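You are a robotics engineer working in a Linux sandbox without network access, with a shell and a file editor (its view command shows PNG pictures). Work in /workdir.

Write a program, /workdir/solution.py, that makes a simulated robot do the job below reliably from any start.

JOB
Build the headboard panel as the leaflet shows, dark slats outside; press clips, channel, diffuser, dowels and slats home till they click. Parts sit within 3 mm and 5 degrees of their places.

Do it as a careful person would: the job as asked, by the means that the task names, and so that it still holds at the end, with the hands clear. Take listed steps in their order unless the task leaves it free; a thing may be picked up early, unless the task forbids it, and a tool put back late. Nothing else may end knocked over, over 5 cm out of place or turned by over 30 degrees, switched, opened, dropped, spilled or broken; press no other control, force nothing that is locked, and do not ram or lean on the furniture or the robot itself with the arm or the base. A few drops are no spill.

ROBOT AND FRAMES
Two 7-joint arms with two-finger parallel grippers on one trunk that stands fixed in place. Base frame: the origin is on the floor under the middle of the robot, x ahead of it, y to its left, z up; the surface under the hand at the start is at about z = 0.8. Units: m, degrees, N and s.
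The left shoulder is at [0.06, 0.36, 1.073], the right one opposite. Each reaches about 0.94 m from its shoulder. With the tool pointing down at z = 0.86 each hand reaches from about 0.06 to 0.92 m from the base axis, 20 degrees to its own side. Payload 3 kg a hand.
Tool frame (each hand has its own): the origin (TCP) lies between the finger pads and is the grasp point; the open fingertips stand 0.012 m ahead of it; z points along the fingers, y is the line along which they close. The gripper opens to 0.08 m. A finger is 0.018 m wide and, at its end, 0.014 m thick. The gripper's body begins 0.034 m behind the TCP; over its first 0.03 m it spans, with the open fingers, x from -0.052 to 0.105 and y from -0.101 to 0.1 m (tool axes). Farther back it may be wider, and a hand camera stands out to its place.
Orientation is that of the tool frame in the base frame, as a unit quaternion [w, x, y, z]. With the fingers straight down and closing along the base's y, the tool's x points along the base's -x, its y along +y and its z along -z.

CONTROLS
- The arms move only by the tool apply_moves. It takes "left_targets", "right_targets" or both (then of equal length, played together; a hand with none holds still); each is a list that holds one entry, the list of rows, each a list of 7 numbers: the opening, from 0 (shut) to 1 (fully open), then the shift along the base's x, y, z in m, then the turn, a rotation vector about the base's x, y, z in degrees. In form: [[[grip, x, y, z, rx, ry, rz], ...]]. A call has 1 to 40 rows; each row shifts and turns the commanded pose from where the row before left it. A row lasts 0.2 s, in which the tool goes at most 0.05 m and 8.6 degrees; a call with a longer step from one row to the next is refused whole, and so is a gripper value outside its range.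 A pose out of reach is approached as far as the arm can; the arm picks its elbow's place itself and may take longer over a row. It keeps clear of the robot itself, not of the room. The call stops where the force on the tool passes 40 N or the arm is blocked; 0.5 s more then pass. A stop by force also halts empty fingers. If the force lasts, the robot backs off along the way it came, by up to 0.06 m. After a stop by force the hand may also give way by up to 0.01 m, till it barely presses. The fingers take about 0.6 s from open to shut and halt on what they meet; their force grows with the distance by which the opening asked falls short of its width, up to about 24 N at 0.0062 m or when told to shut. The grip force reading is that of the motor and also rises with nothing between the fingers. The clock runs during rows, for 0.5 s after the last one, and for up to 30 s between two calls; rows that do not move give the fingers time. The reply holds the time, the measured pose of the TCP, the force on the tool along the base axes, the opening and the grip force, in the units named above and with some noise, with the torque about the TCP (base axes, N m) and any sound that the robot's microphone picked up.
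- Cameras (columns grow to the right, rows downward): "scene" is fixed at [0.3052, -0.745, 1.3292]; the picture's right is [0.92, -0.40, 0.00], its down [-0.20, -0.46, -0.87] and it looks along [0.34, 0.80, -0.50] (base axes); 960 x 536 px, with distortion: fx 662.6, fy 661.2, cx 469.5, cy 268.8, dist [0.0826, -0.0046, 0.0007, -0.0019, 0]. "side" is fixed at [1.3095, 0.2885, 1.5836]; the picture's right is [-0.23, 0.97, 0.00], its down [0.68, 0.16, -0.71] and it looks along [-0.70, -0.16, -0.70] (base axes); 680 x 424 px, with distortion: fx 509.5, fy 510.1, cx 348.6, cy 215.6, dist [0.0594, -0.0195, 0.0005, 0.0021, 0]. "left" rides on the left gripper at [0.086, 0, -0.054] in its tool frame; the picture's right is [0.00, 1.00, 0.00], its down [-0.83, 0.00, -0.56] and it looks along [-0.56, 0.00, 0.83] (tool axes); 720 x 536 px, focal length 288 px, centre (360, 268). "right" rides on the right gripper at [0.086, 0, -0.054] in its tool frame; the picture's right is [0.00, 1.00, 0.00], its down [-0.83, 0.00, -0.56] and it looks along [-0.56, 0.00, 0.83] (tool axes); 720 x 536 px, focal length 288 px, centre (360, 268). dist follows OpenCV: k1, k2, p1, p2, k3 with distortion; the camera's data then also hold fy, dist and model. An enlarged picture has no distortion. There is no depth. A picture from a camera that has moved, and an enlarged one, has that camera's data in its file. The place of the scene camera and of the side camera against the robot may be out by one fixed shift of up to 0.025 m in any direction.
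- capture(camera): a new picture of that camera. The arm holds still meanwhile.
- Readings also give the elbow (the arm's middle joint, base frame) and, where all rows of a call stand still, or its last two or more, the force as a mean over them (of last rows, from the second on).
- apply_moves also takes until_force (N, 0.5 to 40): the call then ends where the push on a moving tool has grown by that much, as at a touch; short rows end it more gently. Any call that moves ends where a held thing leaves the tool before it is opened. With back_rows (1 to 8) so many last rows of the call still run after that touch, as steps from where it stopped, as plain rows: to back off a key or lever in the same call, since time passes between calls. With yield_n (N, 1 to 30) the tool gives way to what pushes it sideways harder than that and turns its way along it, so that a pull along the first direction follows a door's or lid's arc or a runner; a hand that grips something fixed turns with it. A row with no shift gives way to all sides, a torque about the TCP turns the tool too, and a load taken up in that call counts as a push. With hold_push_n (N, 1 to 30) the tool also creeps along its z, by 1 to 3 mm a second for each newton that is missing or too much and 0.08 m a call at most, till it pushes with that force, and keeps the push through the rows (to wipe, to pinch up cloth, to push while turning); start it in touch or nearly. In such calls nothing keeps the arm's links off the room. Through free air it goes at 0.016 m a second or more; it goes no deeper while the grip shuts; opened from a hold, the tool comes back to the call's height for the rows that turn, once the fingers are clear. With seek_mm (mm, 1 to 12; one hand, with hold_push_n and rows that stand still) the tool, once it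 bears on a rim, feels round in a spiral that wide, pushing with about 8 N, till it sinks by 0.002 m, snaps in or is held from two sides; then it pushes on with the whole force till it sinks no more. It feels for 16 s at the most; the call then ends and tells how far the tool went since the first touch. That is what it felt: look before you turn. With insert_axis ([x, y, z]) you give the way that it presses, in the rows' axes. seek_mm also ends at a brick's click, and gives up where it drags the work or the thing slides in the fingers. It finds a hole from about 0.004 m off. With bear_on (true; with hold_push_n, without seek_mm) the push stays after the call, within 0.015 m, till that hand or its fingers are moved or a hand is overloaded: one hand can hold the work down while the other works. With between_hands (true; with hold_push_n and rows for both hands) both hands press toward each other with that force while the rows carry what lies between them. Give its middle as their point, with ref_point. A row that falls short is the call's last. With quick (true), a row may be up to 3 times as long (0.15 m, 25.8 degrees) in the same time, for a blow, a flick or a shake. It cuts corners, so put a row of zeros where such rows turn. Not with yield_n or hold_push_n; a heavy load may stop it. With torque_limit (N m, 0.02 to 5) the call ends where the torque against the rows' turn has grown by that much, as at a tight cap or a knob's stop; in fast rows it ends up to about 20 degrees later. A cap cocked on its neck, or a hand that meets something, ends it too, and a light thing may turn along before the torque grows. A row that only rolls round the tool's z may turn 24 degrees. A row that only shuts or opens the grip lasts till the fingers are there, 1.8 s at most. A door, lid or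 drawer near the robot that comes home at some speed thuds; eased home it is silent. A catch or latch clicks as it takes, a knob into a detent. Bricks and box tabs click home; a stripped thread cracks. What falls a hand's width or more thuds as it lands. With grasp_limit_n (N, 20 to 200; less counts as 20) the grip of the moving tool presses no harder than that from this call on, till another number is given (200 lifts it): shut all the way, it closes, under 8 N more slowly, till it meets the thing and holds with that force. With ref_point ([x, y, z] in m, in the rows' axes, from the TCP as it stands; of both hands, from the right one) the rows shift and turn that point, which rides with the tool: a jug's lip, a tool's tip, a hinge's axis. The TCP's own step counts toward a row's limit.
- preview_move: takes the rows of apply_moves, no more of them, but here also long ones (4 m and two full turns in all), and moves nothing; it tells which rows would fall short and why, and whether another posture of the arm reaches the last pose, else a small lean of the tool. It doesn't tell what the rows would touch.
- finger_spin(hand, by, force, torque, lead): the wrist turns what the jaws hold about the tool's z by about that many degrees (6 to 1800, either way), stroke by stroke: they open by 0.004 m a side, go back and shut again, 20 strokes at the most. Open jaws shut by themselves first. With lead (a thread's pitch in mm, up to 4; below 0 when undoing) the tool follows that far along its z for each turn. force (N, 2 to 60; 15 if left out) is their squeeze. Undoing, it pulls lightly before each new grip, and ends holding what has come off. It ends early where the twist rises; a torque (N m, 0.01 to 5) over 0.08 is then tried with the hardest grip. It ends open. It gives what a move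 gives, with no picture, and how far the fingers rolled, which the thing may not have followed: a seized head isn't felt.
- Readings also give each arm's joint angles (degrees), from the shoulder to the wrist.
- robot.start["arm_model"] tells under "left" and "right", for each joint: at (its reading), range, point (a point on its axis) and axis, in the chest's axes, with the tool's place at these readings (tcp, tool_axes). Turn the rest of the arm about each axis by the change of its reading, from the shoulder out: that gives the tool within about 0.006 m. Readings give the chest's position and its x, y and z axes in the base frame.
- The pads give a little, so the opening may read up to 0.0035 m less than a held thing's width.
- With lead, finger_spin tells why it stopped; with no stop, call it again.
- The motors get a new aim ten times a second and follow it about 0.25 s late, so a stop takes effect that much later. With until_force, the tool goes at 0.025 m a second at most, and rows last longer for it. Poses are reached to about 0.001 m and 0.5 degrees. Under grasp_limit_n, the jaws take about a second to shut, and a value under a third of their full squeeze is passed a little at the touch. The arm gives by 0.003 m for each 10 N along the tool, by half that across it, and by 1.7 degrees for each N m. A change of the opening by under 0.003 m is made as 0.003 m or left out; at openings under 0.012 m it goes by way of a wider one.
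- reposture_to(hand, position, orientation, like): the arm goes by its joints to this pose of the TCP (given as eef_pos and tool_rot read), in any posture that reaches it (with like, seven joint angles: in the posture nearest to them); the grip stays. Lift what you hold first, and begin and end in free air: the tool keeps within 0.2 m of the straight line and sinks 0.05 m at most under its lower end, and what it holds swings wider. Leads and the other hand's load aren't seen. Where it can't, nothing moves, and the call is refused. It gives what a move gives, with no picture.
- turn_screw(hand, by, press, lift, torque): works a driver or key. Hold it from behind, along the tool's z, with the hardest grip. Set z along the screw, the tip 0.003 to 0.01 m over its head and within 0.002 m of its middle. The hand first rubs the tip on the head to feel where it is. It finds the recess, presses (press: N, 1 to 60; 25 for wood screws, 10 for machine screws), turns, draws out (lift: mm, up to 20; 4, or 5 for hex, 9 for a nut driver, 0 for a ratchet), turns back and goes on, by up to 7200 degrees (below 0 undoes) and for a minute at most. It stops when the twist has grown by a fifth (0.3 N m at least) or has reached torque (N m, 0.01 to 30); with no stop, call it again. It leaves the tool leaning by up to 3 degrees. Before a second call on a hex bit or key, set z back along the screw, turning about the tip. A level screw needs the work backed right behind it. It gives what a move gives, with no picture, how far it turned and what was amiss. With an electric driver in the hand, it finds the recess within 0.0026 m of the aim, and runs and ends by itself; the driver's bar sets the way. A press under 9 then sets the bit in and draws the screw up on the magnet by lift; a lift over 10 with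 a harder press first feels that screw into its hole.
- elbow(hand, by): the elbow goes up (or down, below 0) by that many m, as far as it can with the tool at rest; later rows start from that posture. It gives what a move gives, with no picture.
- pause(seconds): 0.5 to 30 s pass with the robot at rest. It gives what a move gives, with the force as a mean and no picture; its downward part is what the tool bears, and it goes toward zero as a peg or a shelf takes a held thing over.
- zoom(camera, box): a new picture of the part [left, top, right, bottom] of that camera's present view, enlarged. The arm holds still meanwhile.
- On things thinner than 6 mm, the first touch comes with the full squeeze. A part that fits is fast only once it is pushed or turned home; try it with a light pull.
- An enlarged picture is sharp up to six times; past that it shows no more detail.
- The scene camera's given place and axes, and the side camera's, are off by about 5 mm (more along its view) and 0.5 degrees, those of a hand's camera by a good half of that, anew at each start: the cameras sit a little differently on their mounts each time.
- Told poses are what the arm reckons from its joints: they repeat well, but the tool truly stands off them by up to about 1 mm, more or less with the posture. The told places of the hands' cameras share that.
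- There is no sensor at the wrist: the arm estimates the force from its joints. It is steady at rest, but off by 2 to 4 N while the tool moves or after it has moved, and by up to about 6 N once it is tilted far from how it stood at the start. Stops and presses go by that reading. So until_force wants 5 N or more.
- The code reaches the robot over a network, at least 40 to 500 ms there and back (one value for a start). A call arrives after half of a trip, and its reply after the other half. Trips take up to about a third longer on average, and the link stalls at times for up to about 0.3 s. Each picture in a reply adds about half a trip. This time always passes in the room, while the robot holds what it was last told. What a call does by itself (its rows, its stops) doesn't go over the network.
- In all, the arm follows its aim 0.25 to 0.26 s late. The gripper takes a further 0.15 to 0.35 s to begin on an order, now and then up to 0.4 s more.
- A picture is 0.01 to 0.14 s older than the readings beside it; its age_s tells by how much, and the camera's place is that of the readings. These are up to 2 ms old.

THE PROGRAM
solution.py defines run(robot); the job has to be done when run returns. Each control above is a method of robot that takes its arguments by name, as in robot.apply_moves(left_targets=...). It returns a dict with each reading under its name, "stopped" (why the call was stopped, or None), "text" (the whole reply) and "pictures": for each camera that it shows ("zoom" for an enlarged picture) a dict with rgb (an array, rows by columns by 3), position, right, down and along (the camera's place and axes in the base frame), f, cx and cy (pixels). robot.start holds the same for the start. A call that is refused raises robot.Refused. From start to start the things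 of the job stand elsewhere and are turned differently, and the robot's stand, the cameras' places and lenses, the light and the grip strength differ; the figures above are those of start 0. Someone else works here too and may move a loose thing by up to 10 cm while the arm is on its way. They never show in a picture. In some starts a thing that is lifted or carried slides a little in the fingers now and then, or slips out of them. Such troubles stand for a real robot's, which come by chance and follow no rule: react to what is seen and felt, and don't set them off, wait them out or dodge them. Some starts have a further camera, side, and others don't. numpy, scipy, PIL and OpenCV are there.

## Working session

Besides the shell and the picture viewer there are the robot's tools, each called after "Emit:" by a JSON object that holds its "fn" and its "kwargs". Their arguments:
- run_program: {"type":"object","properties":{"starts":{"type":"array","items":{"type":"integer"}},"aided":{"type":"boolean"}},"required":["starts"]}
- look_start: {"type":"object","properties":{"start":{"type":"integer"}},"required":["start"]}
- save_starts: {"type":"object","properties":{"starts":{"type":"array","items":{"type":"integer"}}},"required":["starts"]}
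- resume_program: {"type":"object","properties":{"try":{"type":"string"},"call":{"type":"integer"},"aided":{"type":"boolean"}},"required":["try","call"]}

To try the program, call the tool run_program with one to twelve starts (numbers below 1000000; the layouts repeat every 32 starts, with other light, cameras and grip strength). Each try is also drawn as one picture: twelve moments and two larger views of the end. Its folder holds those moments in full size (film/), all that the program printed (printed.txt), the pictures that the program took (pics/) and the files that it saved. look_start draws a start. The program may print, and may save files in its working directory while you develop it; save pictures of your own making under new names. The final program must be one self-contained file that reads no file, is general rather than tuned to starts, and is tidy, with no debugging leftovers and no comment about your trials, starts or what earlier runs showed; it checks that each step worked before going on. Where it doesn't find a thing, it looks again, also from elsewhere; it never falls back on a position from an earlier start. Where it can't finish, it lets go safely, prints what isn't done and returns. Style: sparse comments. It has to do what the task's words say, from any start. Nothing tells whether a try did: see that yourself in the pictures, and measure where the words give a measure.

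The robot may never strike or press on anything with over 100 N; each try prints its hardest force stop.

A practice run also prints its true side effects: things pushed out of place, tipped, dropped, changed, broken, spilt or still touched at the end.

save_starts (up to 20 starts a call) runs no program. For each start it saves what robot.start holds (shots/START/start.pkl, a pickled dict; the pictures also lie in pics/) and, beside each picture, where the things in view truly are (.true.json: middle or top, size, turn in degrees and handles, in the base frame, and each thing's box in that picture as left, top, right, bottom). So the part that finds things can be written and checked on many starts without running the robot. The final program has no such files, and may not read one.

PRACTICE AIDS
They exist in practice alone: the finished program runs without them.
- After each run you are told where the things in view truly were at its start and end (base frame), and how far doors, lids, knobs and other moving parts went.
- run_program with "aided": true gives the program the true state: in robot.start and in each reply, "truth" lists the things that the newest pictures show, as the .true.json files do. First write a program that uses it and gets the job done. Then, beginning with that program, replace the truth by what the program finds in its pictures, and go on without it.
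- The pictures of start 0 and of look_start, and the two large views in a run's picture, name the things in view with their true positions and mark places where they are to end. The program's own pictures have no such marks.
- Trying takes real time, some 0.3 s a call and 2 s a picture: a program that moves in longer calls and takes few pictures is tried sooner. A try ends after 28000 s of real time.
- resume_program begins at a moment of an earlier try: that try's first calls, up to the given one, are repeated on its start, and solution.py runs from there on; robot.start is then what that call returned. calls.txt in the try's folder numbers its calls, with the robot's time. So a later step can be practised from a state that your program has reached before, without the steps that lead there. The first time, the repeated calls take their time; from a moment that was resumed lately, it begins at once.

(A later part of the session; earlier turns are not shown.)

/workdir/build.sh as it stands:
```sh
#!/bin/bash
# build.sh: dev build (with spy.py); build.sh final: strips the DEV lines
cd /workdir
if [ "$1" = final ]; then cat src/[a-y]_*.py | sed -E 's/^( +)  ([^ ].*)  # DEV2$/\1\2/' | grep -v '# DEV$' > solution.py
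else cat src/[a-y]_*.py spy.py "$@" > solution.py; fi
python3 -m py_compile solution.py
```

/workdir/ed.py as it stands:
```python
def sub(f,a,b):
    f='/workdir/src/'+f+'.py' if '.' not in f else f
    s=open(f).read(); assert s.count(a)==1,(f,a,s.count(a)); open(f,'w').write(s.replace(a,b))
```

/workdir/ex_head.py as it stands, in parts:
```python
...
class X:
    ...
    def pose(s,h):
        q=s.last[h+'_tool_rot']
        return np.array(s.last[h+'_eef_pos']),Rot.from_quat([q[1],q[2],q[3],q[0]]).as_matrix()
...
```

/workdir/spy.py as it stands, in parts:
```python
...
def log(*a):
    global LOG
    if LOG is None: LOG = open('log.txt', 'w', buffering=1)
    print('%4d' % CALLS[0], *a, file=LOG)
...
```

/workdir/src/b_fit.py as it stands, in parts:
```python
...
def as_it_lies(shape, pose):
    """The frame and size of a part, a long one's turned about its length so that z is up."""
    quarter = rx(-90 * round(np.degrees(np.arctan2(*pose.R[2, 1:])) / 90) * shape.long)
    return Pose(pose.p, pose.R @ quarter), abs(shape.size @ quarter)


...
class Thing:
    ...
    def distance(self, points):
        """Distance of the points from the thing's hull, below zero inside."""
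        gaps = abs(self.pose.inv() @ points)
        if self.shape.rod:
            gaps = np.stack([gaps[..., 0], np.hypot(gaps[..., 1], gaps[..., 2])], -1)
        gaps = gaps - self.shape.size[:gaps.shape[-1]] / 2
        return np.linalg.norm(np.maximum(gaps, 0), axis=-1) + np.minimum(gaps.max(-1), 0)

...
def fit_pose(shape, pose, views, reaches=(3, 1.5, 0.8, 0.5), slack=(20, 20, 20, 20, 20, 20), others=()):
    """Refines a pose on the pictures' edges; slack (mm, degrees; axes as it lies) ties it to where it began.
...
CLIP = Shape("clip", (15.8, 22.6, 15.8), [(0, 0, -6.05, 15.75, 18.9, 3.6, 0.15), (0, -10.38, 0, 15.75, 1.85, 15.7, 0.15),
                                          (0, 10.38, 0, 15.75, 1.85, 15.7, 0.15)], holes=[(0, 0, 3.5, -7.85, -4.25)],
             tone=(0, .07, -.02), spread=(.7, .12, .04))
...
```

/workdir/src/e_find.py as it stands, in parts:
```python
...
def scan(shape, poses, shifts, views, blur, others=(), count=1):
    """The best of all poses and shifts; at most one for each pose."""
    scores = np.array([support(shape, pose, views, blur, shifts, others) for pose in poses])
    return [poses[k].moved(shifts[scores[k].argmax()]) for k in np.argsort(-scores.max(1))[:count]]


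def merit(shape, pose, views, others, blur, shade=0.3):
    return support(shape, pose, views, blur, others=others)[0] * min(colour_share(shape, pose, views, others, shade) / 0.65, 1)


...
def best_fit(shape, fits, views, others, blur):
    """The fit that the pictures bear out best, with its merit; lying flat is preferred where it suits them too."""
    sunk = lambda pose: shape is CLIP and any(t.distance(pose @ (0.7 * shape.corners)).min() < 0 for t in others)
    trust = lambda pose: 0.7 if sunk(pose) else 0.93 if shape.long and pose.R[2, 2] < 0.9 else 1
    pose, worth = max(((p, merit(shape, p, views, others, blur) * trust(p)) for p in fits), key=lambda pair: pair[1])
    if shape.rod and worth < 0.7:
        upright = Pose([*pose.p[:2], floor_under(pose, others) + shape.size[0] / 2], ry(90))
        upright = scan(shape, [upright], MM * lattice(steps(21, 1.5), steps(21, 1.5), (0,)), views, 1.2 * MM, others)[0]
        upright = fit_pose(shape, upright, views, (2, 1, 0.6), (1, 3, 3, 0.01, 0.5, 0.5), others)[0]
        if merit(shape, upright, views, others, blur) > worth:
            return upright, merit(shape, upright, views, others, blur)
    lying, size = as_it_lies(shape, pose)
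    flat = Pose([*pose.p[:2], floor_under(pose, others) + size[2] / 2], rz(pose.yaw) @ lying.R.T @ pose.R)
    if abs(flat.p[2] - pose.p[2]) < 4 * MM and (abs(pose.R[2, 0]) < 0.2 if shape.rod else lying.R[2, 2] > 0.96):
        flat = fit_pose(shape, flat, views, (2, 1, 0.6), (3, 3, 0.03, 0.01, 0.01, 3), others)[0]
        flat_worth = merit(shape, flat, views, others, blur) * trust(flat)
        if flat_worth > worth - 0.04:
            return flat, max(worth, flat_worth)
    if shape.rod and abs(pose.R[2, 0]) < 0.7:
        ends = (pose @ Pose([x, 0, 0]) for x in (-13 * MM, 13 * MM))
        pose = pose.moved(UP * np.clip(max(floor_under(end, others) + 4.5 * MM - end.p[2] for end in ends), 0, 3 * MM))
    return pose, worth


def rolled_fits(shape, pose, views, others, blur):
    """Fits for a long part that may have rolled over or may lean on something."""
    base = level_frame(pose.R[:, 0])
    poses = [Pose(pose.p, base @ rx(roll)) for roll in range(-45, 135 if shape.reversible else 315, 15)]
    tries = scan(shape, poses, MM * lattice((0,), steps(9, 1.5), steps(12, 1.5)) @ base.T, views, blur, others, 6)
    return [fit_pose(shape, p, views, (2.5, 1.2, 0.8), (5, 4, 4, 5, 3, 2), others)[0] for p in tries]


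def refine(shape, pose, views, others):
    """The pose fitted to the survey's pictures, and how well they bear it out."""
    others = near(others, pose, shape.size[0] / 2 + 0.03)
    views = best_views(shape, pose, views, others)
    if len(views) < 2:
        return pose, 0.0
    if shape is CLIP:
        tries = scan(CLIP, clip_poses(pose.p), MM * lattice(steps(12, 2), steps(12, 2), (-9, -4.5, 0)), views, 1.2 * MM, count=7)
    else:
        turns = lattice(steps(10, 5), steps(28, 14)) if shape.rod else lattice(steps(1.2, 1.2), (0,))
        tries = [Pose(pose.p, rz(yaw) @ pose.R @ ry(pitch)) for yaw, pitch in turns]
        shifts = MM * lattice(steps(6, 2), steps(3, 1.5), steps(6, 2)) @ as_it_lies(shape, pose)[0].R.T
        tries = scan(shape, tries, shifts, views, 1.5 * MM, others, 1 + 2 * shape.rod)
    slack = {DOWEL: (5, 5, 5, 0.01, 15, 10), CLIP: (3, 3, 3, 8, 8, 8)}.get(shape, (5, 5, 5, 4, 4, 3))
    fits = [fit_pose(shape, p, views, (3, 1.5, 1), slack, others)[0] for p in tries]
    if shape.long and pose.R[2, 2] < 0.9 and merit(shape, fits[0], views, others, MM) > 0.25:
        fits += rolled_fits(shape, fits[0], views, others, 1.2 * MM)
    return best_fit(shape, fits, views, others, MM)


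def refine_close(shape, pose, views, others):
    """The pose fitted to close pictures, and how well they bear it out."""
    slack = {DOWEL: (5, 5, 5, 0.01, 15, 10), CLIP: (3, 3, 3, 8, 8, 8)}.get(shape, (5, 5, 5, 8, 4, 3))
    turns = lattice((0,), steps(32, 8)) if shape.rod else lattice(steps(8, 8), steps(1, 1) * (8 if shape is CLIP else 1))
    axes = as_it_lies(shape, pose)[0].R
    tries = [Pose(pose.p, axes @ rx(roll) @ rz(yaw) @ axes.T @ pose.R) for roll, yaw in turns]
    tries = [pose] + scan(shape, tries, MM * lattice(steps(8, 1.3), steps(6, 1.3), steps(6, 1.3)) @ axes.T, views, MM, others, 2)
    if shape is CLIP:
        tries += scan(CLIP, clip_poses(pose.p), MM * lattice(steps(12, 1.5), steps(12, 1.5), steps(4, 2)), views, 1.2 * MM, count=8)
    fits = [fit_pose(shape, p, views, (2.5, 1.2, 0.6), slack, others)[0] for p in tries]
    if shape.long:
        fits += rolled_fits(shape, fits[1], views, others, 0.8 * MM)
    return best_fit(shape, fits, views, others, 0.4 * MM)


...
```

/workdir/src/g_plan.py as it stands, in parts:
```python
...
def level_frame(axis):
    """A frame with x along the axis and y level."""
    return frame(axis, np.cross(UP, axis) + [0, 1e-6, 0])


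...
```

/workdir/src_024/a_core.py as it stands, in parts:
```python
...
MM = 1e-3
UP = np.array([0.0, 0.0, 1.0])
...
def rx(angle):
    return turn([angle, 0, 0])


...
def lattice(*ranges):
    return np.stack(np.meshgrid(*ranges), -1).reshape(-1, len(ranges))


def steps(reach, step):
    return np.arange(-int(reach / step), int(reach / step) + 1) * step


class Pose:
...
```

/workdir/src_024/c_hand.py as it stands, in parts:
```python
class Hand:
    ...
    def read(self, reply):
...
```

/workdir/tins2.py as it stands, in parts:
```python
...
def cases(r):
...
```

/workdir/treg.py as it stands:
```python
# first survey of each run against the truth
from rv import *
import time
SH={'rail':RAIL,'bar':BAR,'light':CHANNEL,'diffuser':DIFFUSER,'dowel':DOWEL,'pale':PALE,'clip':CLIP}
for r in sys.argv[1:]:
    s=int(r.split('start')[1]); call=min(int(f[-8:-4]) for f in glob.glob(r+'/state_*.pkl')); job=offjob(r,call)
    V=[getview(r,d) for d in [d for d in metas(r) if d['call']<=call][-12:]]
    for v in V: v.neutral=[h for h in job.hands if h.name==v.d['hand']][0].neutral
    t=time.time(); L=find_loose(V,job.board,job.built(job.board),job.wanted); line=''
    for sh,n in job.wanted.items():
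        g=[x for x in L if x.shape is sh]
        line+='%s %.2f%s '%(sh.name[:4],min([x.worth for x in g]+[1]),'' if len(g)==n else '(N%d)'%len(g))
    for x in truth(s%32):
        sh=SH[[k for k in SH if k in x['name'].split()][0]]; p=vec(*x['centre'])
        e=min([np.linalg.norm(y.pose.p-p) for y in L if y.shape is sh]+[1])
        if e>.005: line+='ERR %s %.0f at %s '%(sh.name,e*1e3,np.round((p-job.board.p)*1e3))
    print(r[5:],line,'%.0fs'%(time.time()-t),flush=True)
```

```bash
cd /workdir && cat > /tmp/e5.py <<'EOF'
from ed import sub
s=open('src/e_find.py').read()
a=s.index('def rolled_fits'); b=s.index('def refine(shape')
s=s[:a]+'''def which_way_up(shape, pose, views, others, blur):
    """The best fit of a long part that may have rolled over, or may lean on something."""
    lying, size = as_it_lies(shape, pose)
    fits, span = [pose], 180 if shape.reversible else 360
    for roll in range(0, span, 90):
        rolled = Pose(pose.p + UP * (abs(rx(roll) @ shape.size)[2] - size[2]) / 2, lying.R @ rx(roll))
        rolled = scan(shape, [rolled], MM * lattice(steps(2, 1), steps(5, 0.5), (0,)) @ lying.R.T, views, 1.2 * blur, others)[0]
        fits.append(fit_pose(shape, rolled, views, (1.2, 0.6), (3, 3, 0.03, 0.01, 0.01, 3), others)[0])
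    base = level_frame(pose.R[:, 0])
    leaning = [Pose(pose.p, base @ rx(roll)) for roll in range(-60, span - 60, 15) if 20 < roll % 90 < 70]
    for guess in scan(shape, leaning, MM * lattice((0,), steps(9, 1.5), steps(12, 1.5)) @ base.T, views, MM, others, 3):
        fits.append(fit_pose(shape, guess, views, (2.5, 1.2, 0.8), (5, 4, 4, 3, 3, 2), others)[0])
    return best_fit(shape, fits, views, others, blur)


'''+s[b:]
open('src/e_find.py','w').write(s)
sub('e_find','''    sunk = lambda pose: shape is CLIP and any(t.distance(pose @ (0.7 * shape.corners)).min() < 0 for t in others)
    trust = lambda pose: 0.7 if sunk(pose) else 0.93 if shape.long and pose.R[2, 2] < 0.9 else 1
''','''    def trust(pose):
        if shape is CLIP and any(t.distance(pose @ (0.7 * shape.corners)).min() < 0 for t in others):
            return 0.7
        if shape.long and pose.R[2, 2] < 0.95:
            return 0.92 if as_it_lies(shape, pose)[0].R[2, 2] > 0.98 else 0.86
        return 1.0

''')
sub('e_find','''    fits = [fit_pose(shape, p, views, (3, 1.5, 1), slack, others)[0] for p in tries]
    if shape.long and pose.R[2, 2] < 0.9 and merit(shape, fits[0], views, others, MM) > 0.25:
        fits += rolled_fits(shape, fits[0], views, others, 1.2 * MM)
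    return best_fit(shape, fits, views, others, MM)
''','''    pose, worth = best_fit(shape, [fit_pose(shape, p, views, (3, 1.5, 1), slack, others)[0] for p in tries], views, others, MM)
    return which_way_up(shape, pose, views, others, MM) if shape.long and pose.R[2, 2] < 0.9 and worth > 0.25 else (pose, worth)
''')
sub('e_find','''    if shape.long:
        fits += rolled_fits(shape, fits[1], views, others, 0.8 * MM)
    return best_fit(shape, fits, views, others, 0.4 * MM)
''','''    pose, worth = best_fit(shape, fits, views, others, 0.4 * MM)
    return which_way_up(shape, pose, views, others, 0.4 * MM) if shape.long else (pose, worth)
''')
EOF
python3 /tmp/e5.py && cat > tins3.py <<'EOF'
# refine_close again on every close look at a long part, started from upright
from tins2 import *
for r in sys.argv[1:]:
    out=''
    for c,sh,p,V,others in cases(r):
        q,w=refine_close(sh,p,V,others); roll=np.degrees(np.arctan2(*q.R[2,1:]))
        if abs(roll)>10 or w<.8 or np.linalg.norm(q.p-p.p)>.001: out+=' %d:%s %.2f@%.0f d%.1f'%(c,sh.name[:4],w,roll,np.linalg.norm(q.p-p.p)/MM)
        else: out+='.'
    print(r[5:],out,flush=True)
EOF
(python3 tins3.py runs/028_start166 runs/029_start160 runs/027_start166 runs/024_start16{0,2,6,7} runs/024_start170 runs/021_start* runs/020_start* > /tmp/o1 2>&1 &
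python3 tins3.py runs/022_start* runs/025_start* > /tmp/o2 2>&1; wait); cat /tmp/o1 /tmp/o2
```

```text
028_start166  353:diod 0.85@-180 d0.0 357:diod 0.82@180 d0.0 362:diod 0.82@-180 d0.0 366:chan 0.84@-79 d0.1 370:chan 0.79@-91 d0.1 374:chan 0.80@-180 d0.1.. 386:diff 0.90@-6 d4.4 390:dark 0.79@90 d0.1 394:dark 0.47@90 d0.0 399:dark 0.80@90 d0.0
029_start160  382:chan 0.79@-90 d0.0 387:chan 0.80@-90 d0.2 391:chan 0.84@90 d0.0 395:diff 0.82@90 d0.1
Traceback (most recent call last):
  File "/workdir/tins3.py", line 5, in <module>
    for c,sh,p,V,others in cases(r):
                           ~~~~~^^^
  File "/workdir/tins2.py", line 22, in cases
    job=offjob(r,max(s for s in sts if s<c)) if sts else offjob(*{'028':('027_start166',349),'029':('026_start160',378)}[r[5:8]])
                 ~~~^^^^^^^^^^^^^^^^^^^^^^^
ValueError: max() iterable argument is empty
022_start100 .........
022_start101 .........
022_start102 .........
022_start105 ...........
022_start107 .........
022_start108 .........
022_start128 ............
022_start97 ........ 819:dark 0.93@-10 d0.0
022_start99 .... 317:chan 0.91@0 d5.5..
025_start161 .. 168:rail 0.84@99 d2.1 237:rail 0.80@90 d0.0 300:rail 0.76@90 d0.1 350:rail 0.79@90 d0.5 477:rail 0.79@90 d0.2 528:rail 0.77@90 d0.2 595:rail 0.84@83 d3.5 686:rail 0.76@90 d0.1 793:rail 0.84@90 d0.3... 1100:chan 0.53@-1 d5.3. 1213:chan 0.66@-5 d7.1 1267:chan 0.72@90 d4.0. 1379:chan 0.77@0 d10.5. 1595:chan 0.83@90 d1.6 1636:chan 0.52@2 d2.3
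025_start163 .. 239:rail 0.76@-44 d4.8 276:rail 0.54@-1 d4.1 325:rail 0.75@-44 d4.9 419:rail 0.76@-46 d7.4.......
025_start164 ...........
025_start168 .. 152:rail 0.84@82 d0.2 264:rail 0.66@81 d1.6 313:rail 0.76@90 d0.1 389:rail 0.80@90 d12.3 463:rail 0.58@90 d6.7... 1796:pale 0.79@-3 d3.4. 1919:pale 0.94@1 d2.4 2019:pale 0.93@1 d3.6 2076:pale 0.93@2 d2.3 2132:pale 0.69@-8 d1.7 2190:pale 0.92@2 d3.5 2247:pale 0.92@2 d3.3.... 2566:dark 0.72@-2 d3.0 2591:dark 0.54@-10 d2.2
025_start169 ....
025_start173 ......
025_start174 . 123:rail 0.80@90 d0.1........... 1656:pale 0.75@0 d0.0......... 2078:dark 0.71@-0 d0.1..
025_start175 .....
```

```bash
cd /workdir && (python3 tins3.py runs/024_start16{0,2,6,7} runs/024_start170 runs/021_start* runs/020_start* > /tmp/o1 2>&1 &
python3 treg.py runs/024_start16{0,2,6,7} runs/021_start70 > /tmp/o2 2>&1; wait); cat /tmp/o1 /tmp/o2; cat > /tmp/e6.py <<'EOF'
from ed import sub
sub('h_job','''        self.board, self.tried, self.upset''','''        self.setbacks = (Trouble, robot.Refused, ValueError, ArithmeticError)
        self.board, self.tried, self.upset''')
sub('h_job','''                except (Trouble, self.robot.Refused) as trouble:
                    log("recover:"''','''                except self.setbacks as trouble:
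                    log("recover:"''')
sub('h_job','''            except (Trouble, self.robot.Refused) as trouble:
                log("TROUBLE", trouble)  # DEV
''','''            except self.setbacks as trouble:
                log("TROUBLE", trouble, "" if isinstance(trouble, Trouble) else traceback.format_exc())  # DEV
''')
sub('h_job','''    except (Trouble, robot.Refused) as trouble:''','''    except job.setbacks as trouble:''')
EOF
python3 /tmp/e6.py; sed -i 's/self\.setbacks/self.mishaps/; s/job\.setbacks/job.mishaps/' src/h_job.py; ./build.sh; echo /workdir/runs/027_start166/state_0349.pkl stale > resume.txt
```

```text
024_start160 ..........
024_start162 .........
024_start166 .........
024_start167 .........
024_start170 .........
021_start70 ....
021_start72 ..........
021_start77 ..........
021_start78 .........
021_start79 .........
021_start96 ......
020_start64 ......
020_start66 .........
020_start71 .........
020_start74 .........
024_start160 rack 0.96 rail 0.88 clip 0.75 chan 0.82 diod 0.83 diff 0.79 dowe 0.74 pale 0.91 dark 0.89 ERR diffuser 6 at [  35. -289.  -12.]  25s
024_start162 rack 0.94 rail 0.89 clip 0.72 chan 0.77 diod 0.84 diff 0.87 dowe 0.67 pale 0.86 dark 0.90 ERR dowel 71 at [-115.  229.   -3.]  41s
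024_start166 rack 0.97 rail 0.89 clip 0.74 chan 0.85 diod 0.85 diff 0.85 dowe 0.75 pale 0.88 dark 0.90  26s
024_start167 rack 0.96 rail 0.88 clip 0.77 chan 0.81 diod 0.82 diff 0.86 dowe 0.74 pale 0.94 dark 0.87  26s
021_start70 rack 0.97 rail 0.89 clip 0.74 chan 0.84 diod 0.85 diff 0.88 dowe 0.74 pale 0.87 dark 0.87  24s
```

Emit:
{"fn": "resume_program", "kwargs": {"try": "027_start166", "call": 349}}

```text
start 166: the program ran to its end; ended at 3206 s after 1129 calls; force stops 3, the hardest at 49 N; side effects: none; picture: runs/030_start166/film.png
truly, at the start (base frame, m): oak edge rail middle [0.69, -0.345, 0.82], turned 0.0 degrees; oak edge rail middle [0.69, -0.4, 0.82], turned 0.0 degrees; yellow diode bar middle [0.725, -0.237, 0.813], turned -90.0 degrees; steel channel clip middle [0.528, -0.174, 0.811], turned 101.0 degrees; steel channel clip middle [0.598, -0.28, 0.817], turned 138.0 degrees; aluminium light channel middle [0.725, -0.185, 0.816], turned -90.0 degrees; opal diffuser middle [0.725, -0.289, 0.815], turned -90.0 degrees; slat dowel middle [0.793, 0.403, 0.814], turned 2.0 degrees; slat dowel middle [0.539, 0.443, 0.805], turned 117.0 degrees; slat dowel middle [0.571, 0.427, 0.814], turned -154.0 degrees; slat dowel middle [0.605, 0.351, 0.814], turned -113.0 degrees; slat dowel middle [0.548, 0.122, 0.814], turned 156.0 degrees; slat dowel middle [0.544, 0.076, 0.814], turned -124.0 degrees; slat dowel middle [0.611, 0.219, 0.814], turned 61.0 degrees; slat dowel middle [0.525, 0.333, 0.805], turned 5.0 degrees; pale oak slat middle [0.685, 0.528, 0.809], turned 149.0 degrees
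truly, at the end (base frame, m): oak edge rail middle [0.799, 0.002, 0.838], turned 90.0 degrees; oak edge rail middle [0.583, 0.0, 0.838], turned 90.0 degrees; yellow diode bar middle [0.691, -0.179, 0.813], turned 90.0 degrees; steel channel clip middle [0.636, 0.001, 0.835], turned 90.0 degrees; steel channel clip middle [0.746, 0.001, 0.835], turned 90.0 degrees; aluminium light channel middle [0.692, 0.003, 0.846], turned 93.0 degrees; opal diffuser middle [0.659, -0.392, 0.815], turned 90.0 degrees; slat dowel middle [0.794, 0.403, 0.814], turned 2.0 degrees; slat dowel middle [0.539, 0.443, 0.805], turned 117.0 degrees; slat dowel middle [0.613, 0.463, 0.805], turned -148.0 degrees; slat dowel middle [0.605, 0.351, 0.814], turned -113.0 degrees; slat dowel middle [0.548, 0.123, 0.814], turned 156.0 degrees; slat dowel middle [0.545, 0.076, 0.814], turned -126.0 degrees; slat dowel middle [0.611, 0.219, 0.814], turned 61.0 degrees; slat dowel middle [0.525, 0.333, 0.805], turned 5.0 degrees; pale oak slat middle [0.685, 0.528, 0.809], turned 149.0 degrees
One channel is in its place and was pressed hard, but no click was heard.
Stopped, because something is in the way of the diode bar. Not fitted: 1 x diode bar, 1 x diffuser, 8 x dowel, 2 x pale slat, 2 x dark slat.
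```

```bash
cd /workdir; grep -v "^ *[0-9]* board\|   hover\|--- adv" runs/030_start166/log.txt | cut -c1-170 | sed -n 1,135p
```

```text
 378 survey [('rack', -115, 280, -13, 0.97), ('rail', 0, -343, -7, 0.89), ('rail', -1, 11, 11, 0.74), ('pale slat', 28, 254, -9, 0.94), ('pale slat', -6, 528, -18, 0.87),
 382 inspect right rail [-1.5 10.8 10.5] yaw 89.9 rv [90.  0.] moved 1.0 worth 0.78 last 0.85
 386 inspect right rail [-1.6 11.3 10.5] yaw 89.9 rv [90.  0.] moved 0.5 worth 0.82 last 0.93
 386 plan right rail move score 6.6 margin 5.0 opening 32.0 [ -1.7 -48.7  16.9] yaw 89.9 rv [0. 0.]
 390 picked right rail width 21.5 of 22.0 off [ 0.1 -0.2  0.1]
 394 held right rail [-60.2   0.    6.4] -> [-60.2   0.1   6.2] turn [-0.  -0.3 -0.1] worth 0.88
 398 roll right -45 width 21.7 of 22.0 off [2.6 1.2 0.8] F [1. 1. 3.]
 403 set down left rail [ 0.  0. 11.] yaw 90.0 rv [0. 0.] tilt 0
 415 inspect right rail [-1.4 -2.2 10.5] yaw 89.3 rv [0. 0.] moved 2.6 worth 0.92 last 0.92
 415 plan right rail direct score 16.6 margin 5.0 opening 32.0 [-1.4 -2.2 18.9] yaw 89.3 rv [0. 0.]
 419 picked right rail width 21.5 of 22.0 off [0.4 0.1 0.5]
 423 held right rail [0.1 0.  8.9] -> [-0.2  0.   9.2] turn [-0.1  0.   0.1] worth 0.87
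 432    touch [0.1 0.5 0.1] F [1.9 0.6 4.3] w 21.5 snaps 0 
 433    push 8 [0.  0.5 0.1] F [3.  1.9 7.3] w 21.5 snaps 0 
 439 placed rail gaps [-0.4 -0.2 -0.1 -0.3 -0.2 -0.1] worth 0.86 felt True
 444 inspect right rail [   0.1 -343.7   -7.6] yaw 0.1 rv [0. 0.] moved 0.8 worth 0.93 last 0.91
 444 plan right rail direct score 10.0 margin 5.0 opening 32.0 [ -14.9 -343.7    0.8] yaw 0.1 rv [  0. -15.]
 448 picked right rail width 21.5 of 22.0 off [0.2 0.3 0. ]
 452 held right rail [-12.2  -0.   11.9] -> [-12.1  -0.1  12.1] turn [0.  0.1 0.3] worth 0.83
 461    touch [ 0.5 -0.9 14.9] F [1.3 0.5 1.3] w 21.5 snaps 0 stopped in row 5 (right hand): the force on the tool changed
 462    dither [ 0.5 -0.8  4.9] F [3.5 0.  1.2] w 21.5 snaps 0 
 463    push 8 [ 0.4 -1.  -0.1] F [1.5 0.4 7.5] w 21.5 snaps 0 
 470 placed rail gaps [-0.4  1.1 -0.4 -0.4  1.1 -0.4] worth 0.90 felt True
 476 inspect right clip [ -88.  -275.1  -10.7] yaw 47.3 rv [0. 0.] moved 0.6 worth 0.92 last 0.92
 476 plan right clip direct score 11.8 margin 5.0 opening 32.6 [ -88.  -275.1   -2.3] yaw 47.3 rv [-0.  0.]
 481 picked right clip width 22.0 of 22.6 off [-0.2  0.4 -0.3]
 486 held right clip [ 0.1 -0.   8.1] -> [0.3 0.  7.8] turn [-0.1  0.3  0. ] worth 0.91
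 494    touch [-0.4  0.1  1.7] F [-0.5 -0.1  1.3] w 22.0 snaps 0 stopped in row 5 (right hand): the force on the tool changed
 495    push 14 [-0.3  0.2  1.5] F [-3.3 -2.8 13.7] w 22.0 snaps 0 
 496    push 20 [-0.2  0.2  1.3] F [-4.7 -2.4 19.8] w 22.0 snaps 0 
 497    push 26 [-0.3 -0.2  0.3] F [-8.4 -3.8 26.5] w 22.0 snaps 1 
 503 placed clip gaps [-0.3 -0.3  0.  -0.3 -0.3  0.2] worth 0.75 felt True
 508 inspect right clip [-162.7 -173.2  -16.6] yaw 10.8 rv [ -0.9 -37.2] moved 1.2 worth 0.95 last 0.94
 508 plan right clip move score 5.4 margin 3.3 opening 31.1 [-165.  -172.8   -8.5] yaw 10.5 rv [ -0.8 -15. ]
 512 picked right clip width 22.0 of 22.6 off [ 0.2  0.2 -0.3]
 514 set down right clip [-120.  -283.3  -10.9] yaw -179.9 rv [0. 0.] tilt 22
 525 inspect right clip [-118.9 -283.4  -10.9] yaw -179.9 rv [-0.  0.] moved 1.1 worth 0.92 last 0.92
 525 plan right clip direct score 17.0 margin 5.0 opening 32.6 [-118.9 -283.4   -2.5] yaw 0.1 rv [ 0. -0.]
 528 picked right clip width 22.3 of 22.6 off [-0.7  0.4 -0.7]
 533 held right clip [-0.7 -0.   7.7] -> [-1.3 -0.   7.5] turn [-0.3 -0.3  0. ] worth 0.93
 541    touch [ 0.2 -0.5  1. ] F [ 0.4 -0.4  1.1] w 22.3 snaps 1 stopped in row 5 (right hand): the force on the tool changed
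 542    push 14 [ 0.5 -0.3  0.7] F [-1.2 -2.2 12.8] w 22.3 snaps 1 
 543    push 20 [ 0.6 -0.2  0.6] F [-4.3 -4.  20.1] w 22.3 snaps 1 
 544    push 26 [ 0.3 -0.4 -0.4] F [-6.4 -5.6 25.4] w 22.3 snaps 2 
 550 placed clip gaps [-0.  -0.2 -0.4 -0.  -0.1 -0.1] worth 0.77 felt True
 555 inspect right channel [ -16.3 -179.1  -11.3] yaw -0.4 rv [-180.   -0.] moved 1.0 worth 0.79 last 0.93
 555 slide right channel [ -16.3 -179.1  -11.3] yaw -0.4 rv [-180.   -0.] by [ 0.2 25.   0. ] at [  0.   -0.  -19.9]
 559    slid [ 0.6 24.4 -0.1] [ 0.3 -4.7  6.2]
 588 survey [('rack', -116, 280, -13, 0.96), ('pale slat', 29, 255, -9, 0.94), ('pale slat', -6, 528, -18, 0.87), ('dark slat', 34, 320, -9, 0.89), ('dark slat', -193, -4
 592 inspect left channel [-153.1  251.4   49.5] yaw 88.6 rv [-13.3   5. ] moved 7.3 worth 0.45 last 0.38
 592 TROUBLE the channel is not where it was 
 625 survey [('rack', -115, 280, -13, 0.97), ('pale slat', 29, 254, -9, 0.94), ('pale slat', -6, 528, -18, 0.87), ('dark slat', 34, 320, -9, 0.89), ('dark slat', -31, -20
 629 inspect right channel [ -15.2 -157.5  -12.8] yaw 176.8 rv [88.  -0.1] moved 2.3 worth 0.82 last 0.89
 629 plan right channel move score 6.0 margin 3.5 opening 22.0 [ -75.1 -154.4   -2.8] yaw -3.2 rv [2.  0.2]
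 634 picked right channel width 17.1 of 15.0 off [-0.1  0.3 -0.1]
 638 held right channel [-60.1  -0.    9.9] -> [-61.9  -0.2  10.4] turn [ 0.3 -0.7  0.3] worth 0.77
 642 roll right 45 width 14.2 of 18.0 off [0.6 1.5 1.7] F [0.9 1.5 1.1]
 647 set down left channel [-0.3 -0.1  7.4] yaw -89.9 rv [0. 0.] tilt 0
 660 inspect right channel [ 6.2 -0.1  8.2] yaw -89.9 rv [90. -0.] moved 6.5 worth 0.85 last 0.93
 664 inspect right channel [ 6.2 -0.3  8.2] yaw -89.8 rv [-90.   0.] moved 0.2 worth 0.82 last 0.93
 664 plan right channel move score 6.5 margin 4.0 opening 25.0 [  6.4 -60.3  13.1] yaw 90.2 rv [ 0. -0.]
 668 picked right channel width 14.2 of 15.0 off [-0.4 -0.2 -0.7]
 672 held right channel [-60.2  -0.    4.2] -> [-60.5   0.2   3.7] turn [-0.3 -0.4  0.1] worth 0.87
 676 roll right -45 width 17.4 of 18.0 off [-0.   1.   0.7] F [ 1.5  1.7 -0.4]
 680 set down left channel [-0.3 -0.1  7.4] yaw -89.9 rv [0. 0.] tilt 0
 685    drag [ 1.  -0.2  1. ] stopped in row 8 (left hand): the force on the tool changed by as much as was asked; the commanded pose now lies on the row's line, as far a
 694 inspect right channel [-1.   1.6  6.7] yaw -90.0 rv [180.   0.] moved 2.0 worth 0.71 last 0.92
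 698 inspect right channel [-0.8  1.6  6.7] yaw -90.1 rv [-0.  0.] moved 0.3 worth 0.72 last 0.85
 698 plan right channel direct score 16.6 margin 5.0 opening 28.0 [ -0.8 -13.4  15.6] yaw 89.9 rv [ 0. -0.]
 702 picked right channel width 17.1 of 18.0 off [0.2 0.7 0.1]
 706 held right channel [-14.3   0.    9.1] -> [-12.4  -0.    9.4] turn [0.1 0.  0.1] worth 0.88
 715    touch [-0.1  0.4 13.5] F [-1.1 -0.2  1.5] w 17.1 snaps 2 stopped in row 6 (right hand): the force on the tool changed
 716    dither [ 0.2  0.4 13.5] F [-2.2  0.   6.9] w 17.1 snaps 2 
 717    seek [ 0.6 -1.   5.2] F [-0.1  0.   2.6] w 17.1 snaps 2 stopped in row 7 (right hand): it sank and bears again, or i
 718    push 14 [ 0.7 -0.9  5.1] F [-4.3 -2.5 11.8] w 17.1 snaps 2 
 719    push 20 [ 0.9 -0.8  5.1] F [-6.3 -2.9 19.9] w 17.1 snaps 2 
 720    push 26 [ 1.1 -0.7  5. ] F [-6.5 -4.3 25.5] w 17.1 snaps 2 
 726 placed channel gaps [ 0.3 -0.1 -0.1  0.3  0.6  1.7] worth 0.65 felt False
 729    top [ 0.6 -0.1  8. ] [ 0.  -0.4  8.5] 2 
 730    top [ 0.6 -0.1  7.8] [-2.5 -0.5 16.6] 2 
 731    top [ 0.6 -0.   7.6] [-3.6 -2.7 22.7] 2 
 732    top [0.5 0.4 7.6] [-5.5 -2.4 29.1] 2 
 733    top [0.5 0.5 7.5] [-6.7 -4.5 37.3] 2 
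 734    top [1.6 0.4 7.9] [-4.3 -3.6 12.8] 2 stopped in row 3 (right hand): the force on the tool passed its limit 
 737 placed channel gaps [-1.1 -0.8  5.4 -1.1  0.7  4.1] worth 0.59 felt False
 739 placed channel gaps [-0.7  1.   3.2 -0.7 -0.2  3. ] worth 0.64 felt False
 742    top [-0.3 -0.1  7.8] [-2.7 -1.  16.8] 2 
 743    top [-0.  -0.2  7.5] [-6.7 -3.2 30.9] 2 
 744    top [ 0.7 -1.   7.7] [-1.8 -0.9  5.3] 2 stopped in row 4 (right hand): the force on the tool passed its limit 
 747 placed channel gaps [-1.2 -0.4  5.  -1.2  0.3  4.3] worth 0.57 felt False
 749 placed channel gaps [-0.4  0.   0.1 -0.4 -0.7  1.9] worth 0.62 felt False
 752    top [0.  1.2 7.6] [-3.7 -2.6 24.9] 2 
 753    top [0.7 1.3 8. ] [-4.6 -0.8  6.3] 2 stopped in row 4 (right hand): the force on the tool passed its limit 
 756 placed channel gaps [-1.  -0.2  9.  -1.1  0.4  7.4] worth 0.51 felt False
 758 placed channel gaps [-0.5 -0.2  0.8 -0.5  0.6  0.6] worth 0.66 felt False
 763 inspect right diode bar [  25.8 -238.   -15.1] yaw -0.1 rv [-180.   -0.] moved 1.4 worth 0.83 last 0.85
 763 plan right diode bar move score -1.0 margin 4.0 opening 22.0 [  85.8 -238.1   -5.2] yaw -0.1 rv [ 0. -0.]
 767 picked right diode bar width 11.6 of 12.0 off [-0.1 -0.2 -1.3]
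 769 set down right diode bar [  31.5 -253.3  -15.1] yaw 0.2 rv [-180.   -0.] tilt 0
 780 inspect right diode bar [  32.4 -252.1  -15.1] yaw -0.1 rv [180.  -0.] moved 1.5 worth 0.81 last 0.93
 780 plan right diode bar move score -0.5 margin 3.6 opening 22.0 [  77.4 -252.2   -5.2] yaw -0.1 rv [-0. -0.]
 784 picked right diode bar width 11.6 of 12.0 off [ 0.3  0.1 -0.2]
 786 set down right diode bar [  31.5 -253.3  -15.1] yaw 0.2 rv [-180.   -0.] tilt 0
 797 inspect right diode bar [  31.7 -253.8  -15.1] yaw 0.2 rv [-180.   -0.] moved 0.6 worth 0.83 last 0.93
 797 plan right diode bar move score 3.4 margin 2.2 opening 19.2 [ -28.3 -255.4   -3.2] yaw 0.2 rv [ 0. -0.]
 807 picked right diode bar width 11.3 of 12.0 off [0.4 0.1 0.4]
 811 held right diode bar [-59.6   0.   12.1] -> [-59.4   0.2  10.8] turn [ 0.  -0.4 -0.1] worth 0.91
 815 roll right -45 width 7.8 of 8.0 off [-0.7  0.6  1.3] F [1.9 0.7 0.1]
 821 held left diode bar [-60.6   0.    8.9] -> [-56.4   0.2   6.7] turn [-0.5  1.8 -0.2] worth 0.90
 825 roll left -45 width 11.3 of 12.0 off [-0.6  1.2 -0.2] F [0.5 1.  2.1]
 830 set down right diode bar [ -28.5 -268.4  -15.1] yaw 0.2 rv [0. 0.] tilt 0
 841 inspect right diode bar [ -32.  -267.5  -15. ] yaw 0.2 rv [-0.  0.] moved 3.7 worth 0.92 last 0.91
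 841 plan right diode bar direct score 17.0 margin 5.0 opening 22.0 [ -47.  -267.6   -3.6] yaw 0.2 rv [-0.  0.]
 844 picked right diode bar width 11.3 of 12.0 off [0.4 0.3 0.4]
 848 held right diode bar [-14.6  -0.   11.7] -> [-14.3  -0.   10.8] turn [-0.1  0.2  0.1] worth 0.89
 853    touch [-0.9  0.1  8.3] F [-0.8  1.   1.3] w 11.3 snaps 2 stopped in row 2 (right hand): the force on the tool changed
 854 TROUBLE something is in the way of the diode bar 
 857 set down right diode bar [   0.8 -267.7  -14.7] yaw 0.0 rv [0.1 0. ] tilt -0
 894 survey [('rack', -115, 280, -13, 0.96), ('pale slat', 29, 255, -9, 0.95), ('pale slat', -6, 528, -18, 0.88), ('dark slat', 34, 320, -9, 0.89), ('dark slat', -30, -20
 898 inspect right diode bar [   1.5 -267.1  -14.7] yaw 0.0 rv [-0.  0.] moved 1.1 worth 0.92 last 0.96
 898 plan right diode bar direct score 12.0 margin 5.0 opening 22.0 [ -13.5 -267.2   -3.3] yaw 0.0 rv [-0.  0.]
 901 picked right diode bar width 11.3 of 12.0 off [ 0.3 -0.1  1. ]
 905 held right diode bar [-14.7   0.   12.5] -> [-14.6   0.   11.8] turn [0.  0.2 0.1] worth 0.89
 910    touch [-0.1 -0.2  9.3] F [-1.  -0.5  1.6] w 11.3 snaps 2 stopped in row 4 (right hand): the force on the tool changed
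 911 TROUBLE something is in the way of the diode bar 
 914 set down right diode bar [   1.  -268.   -14.8] yaw -0.0 rv [-0.  0.] tilt -0
 950 survey [('rack', -115, 280, -13, 0.97), ('pale slat', 29, 255, -9, 0.95), ('pale slat', -6, 529, -18, 0.88), ('dark slat', 35, 320, -9, 0.89), ('dark slat', -30, -20
 954 inspect right diode bar [   1.  -266.4  -14.8] yaw -0.0 rv [-0.  0.] moved 1.3 worth 0.92 last 0.96
 954 plan right diode bar direct score 12.0 margin 5.0 opening 22.0 [ -14.  -266.4   -3.4] yaw -0.0 rv [-0.  0.]
 959 picked right diode bar width 11.3 of 12.0 off [ 0.4 -0.1  0.7]
 963 held right diode bar [-14.5   0.   12.1] -> [-14.3   0.   11.4] turn [-0.   0.2  0. ] worth 0.90
 968    touch [-0.3  0.4  8.3] F [0.  0.1 1.5] w 11.3 snaps 2 stopped in row 3 (right hand): the force on the tool changed
 969 TROUBLE something is in the way of the diode bar 
 972 set down right diode bar [   0.9 -267.6  -14.4] yaw 0.1 rv [ 0. -0.] tilt -1
1021 survey [('rack', -115, 280, -13, 0.96), ('pale slat', 29, 254, -9, 0.93), ('pale slat', -6, 529, -18, 0.89), ('dark slat', 35, 320, -9, 0.95), ('dark slat', -30, -20
```

```bash
cd /workdir && ls && wc -l src/*.py && cat build.sh
```

```text
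__pycache__
build.sh
cal1.py
cal2.py
cal3.py
cal4.py
cal5.py
calib_0.pkl
calib_2.pkl
crop.py
dev.py
dims.py
dims2.py
drops.py
dry.py
ed.py
ev.py
ex1.py
ex10.py
ex2.py
ex3.py
ex4.py
ex5.py
ex6.py
ex7.py
ex8.py
ex9.py
ex_head.py
ex_util.py
kin.py
lay.py
lg.sh
lib.py
m.png
m2.png
montage.py
pics
resume.txt
runs
rv.py
shots
slides.py
sol_020.py
sol_021.py
sol_022.py
sol_024.py
solution.py
spy.py
src
src_024
st.py
start0
sv.py
t.py
t2.py
tboard.py
tcol.py
tf.py
theld.py
tins.py
tins2.py
tins3.py
tmem.py
treg.py
tsurvey.py
tup.py
v1.py
v2.py
  182 src/a_core.py
  228 src/b_fit.py
  186 src/c_hand.py
  115 src/d_board.py
  289 src/e_find.py
   26 src/f_job.py
  224 src/g_plan.py
  648 src/h_job.py
 1898 total
#!/bin/bash
# build.sh: dev build (with spy.py); build.sh final: strips the DEV lines
cd /workdir
if [ "$1" = final ]; then cat src/[a-y]_*.py | sed -E 's/^( +)  ([^ ].*)  # DEV2$/\1\2/' | grep -v '# DEV$' > solution.py
else cat src/[a-y]_*.py spy.py "$@" > solution.py; fi
python3 -m py_compile solution.py
```

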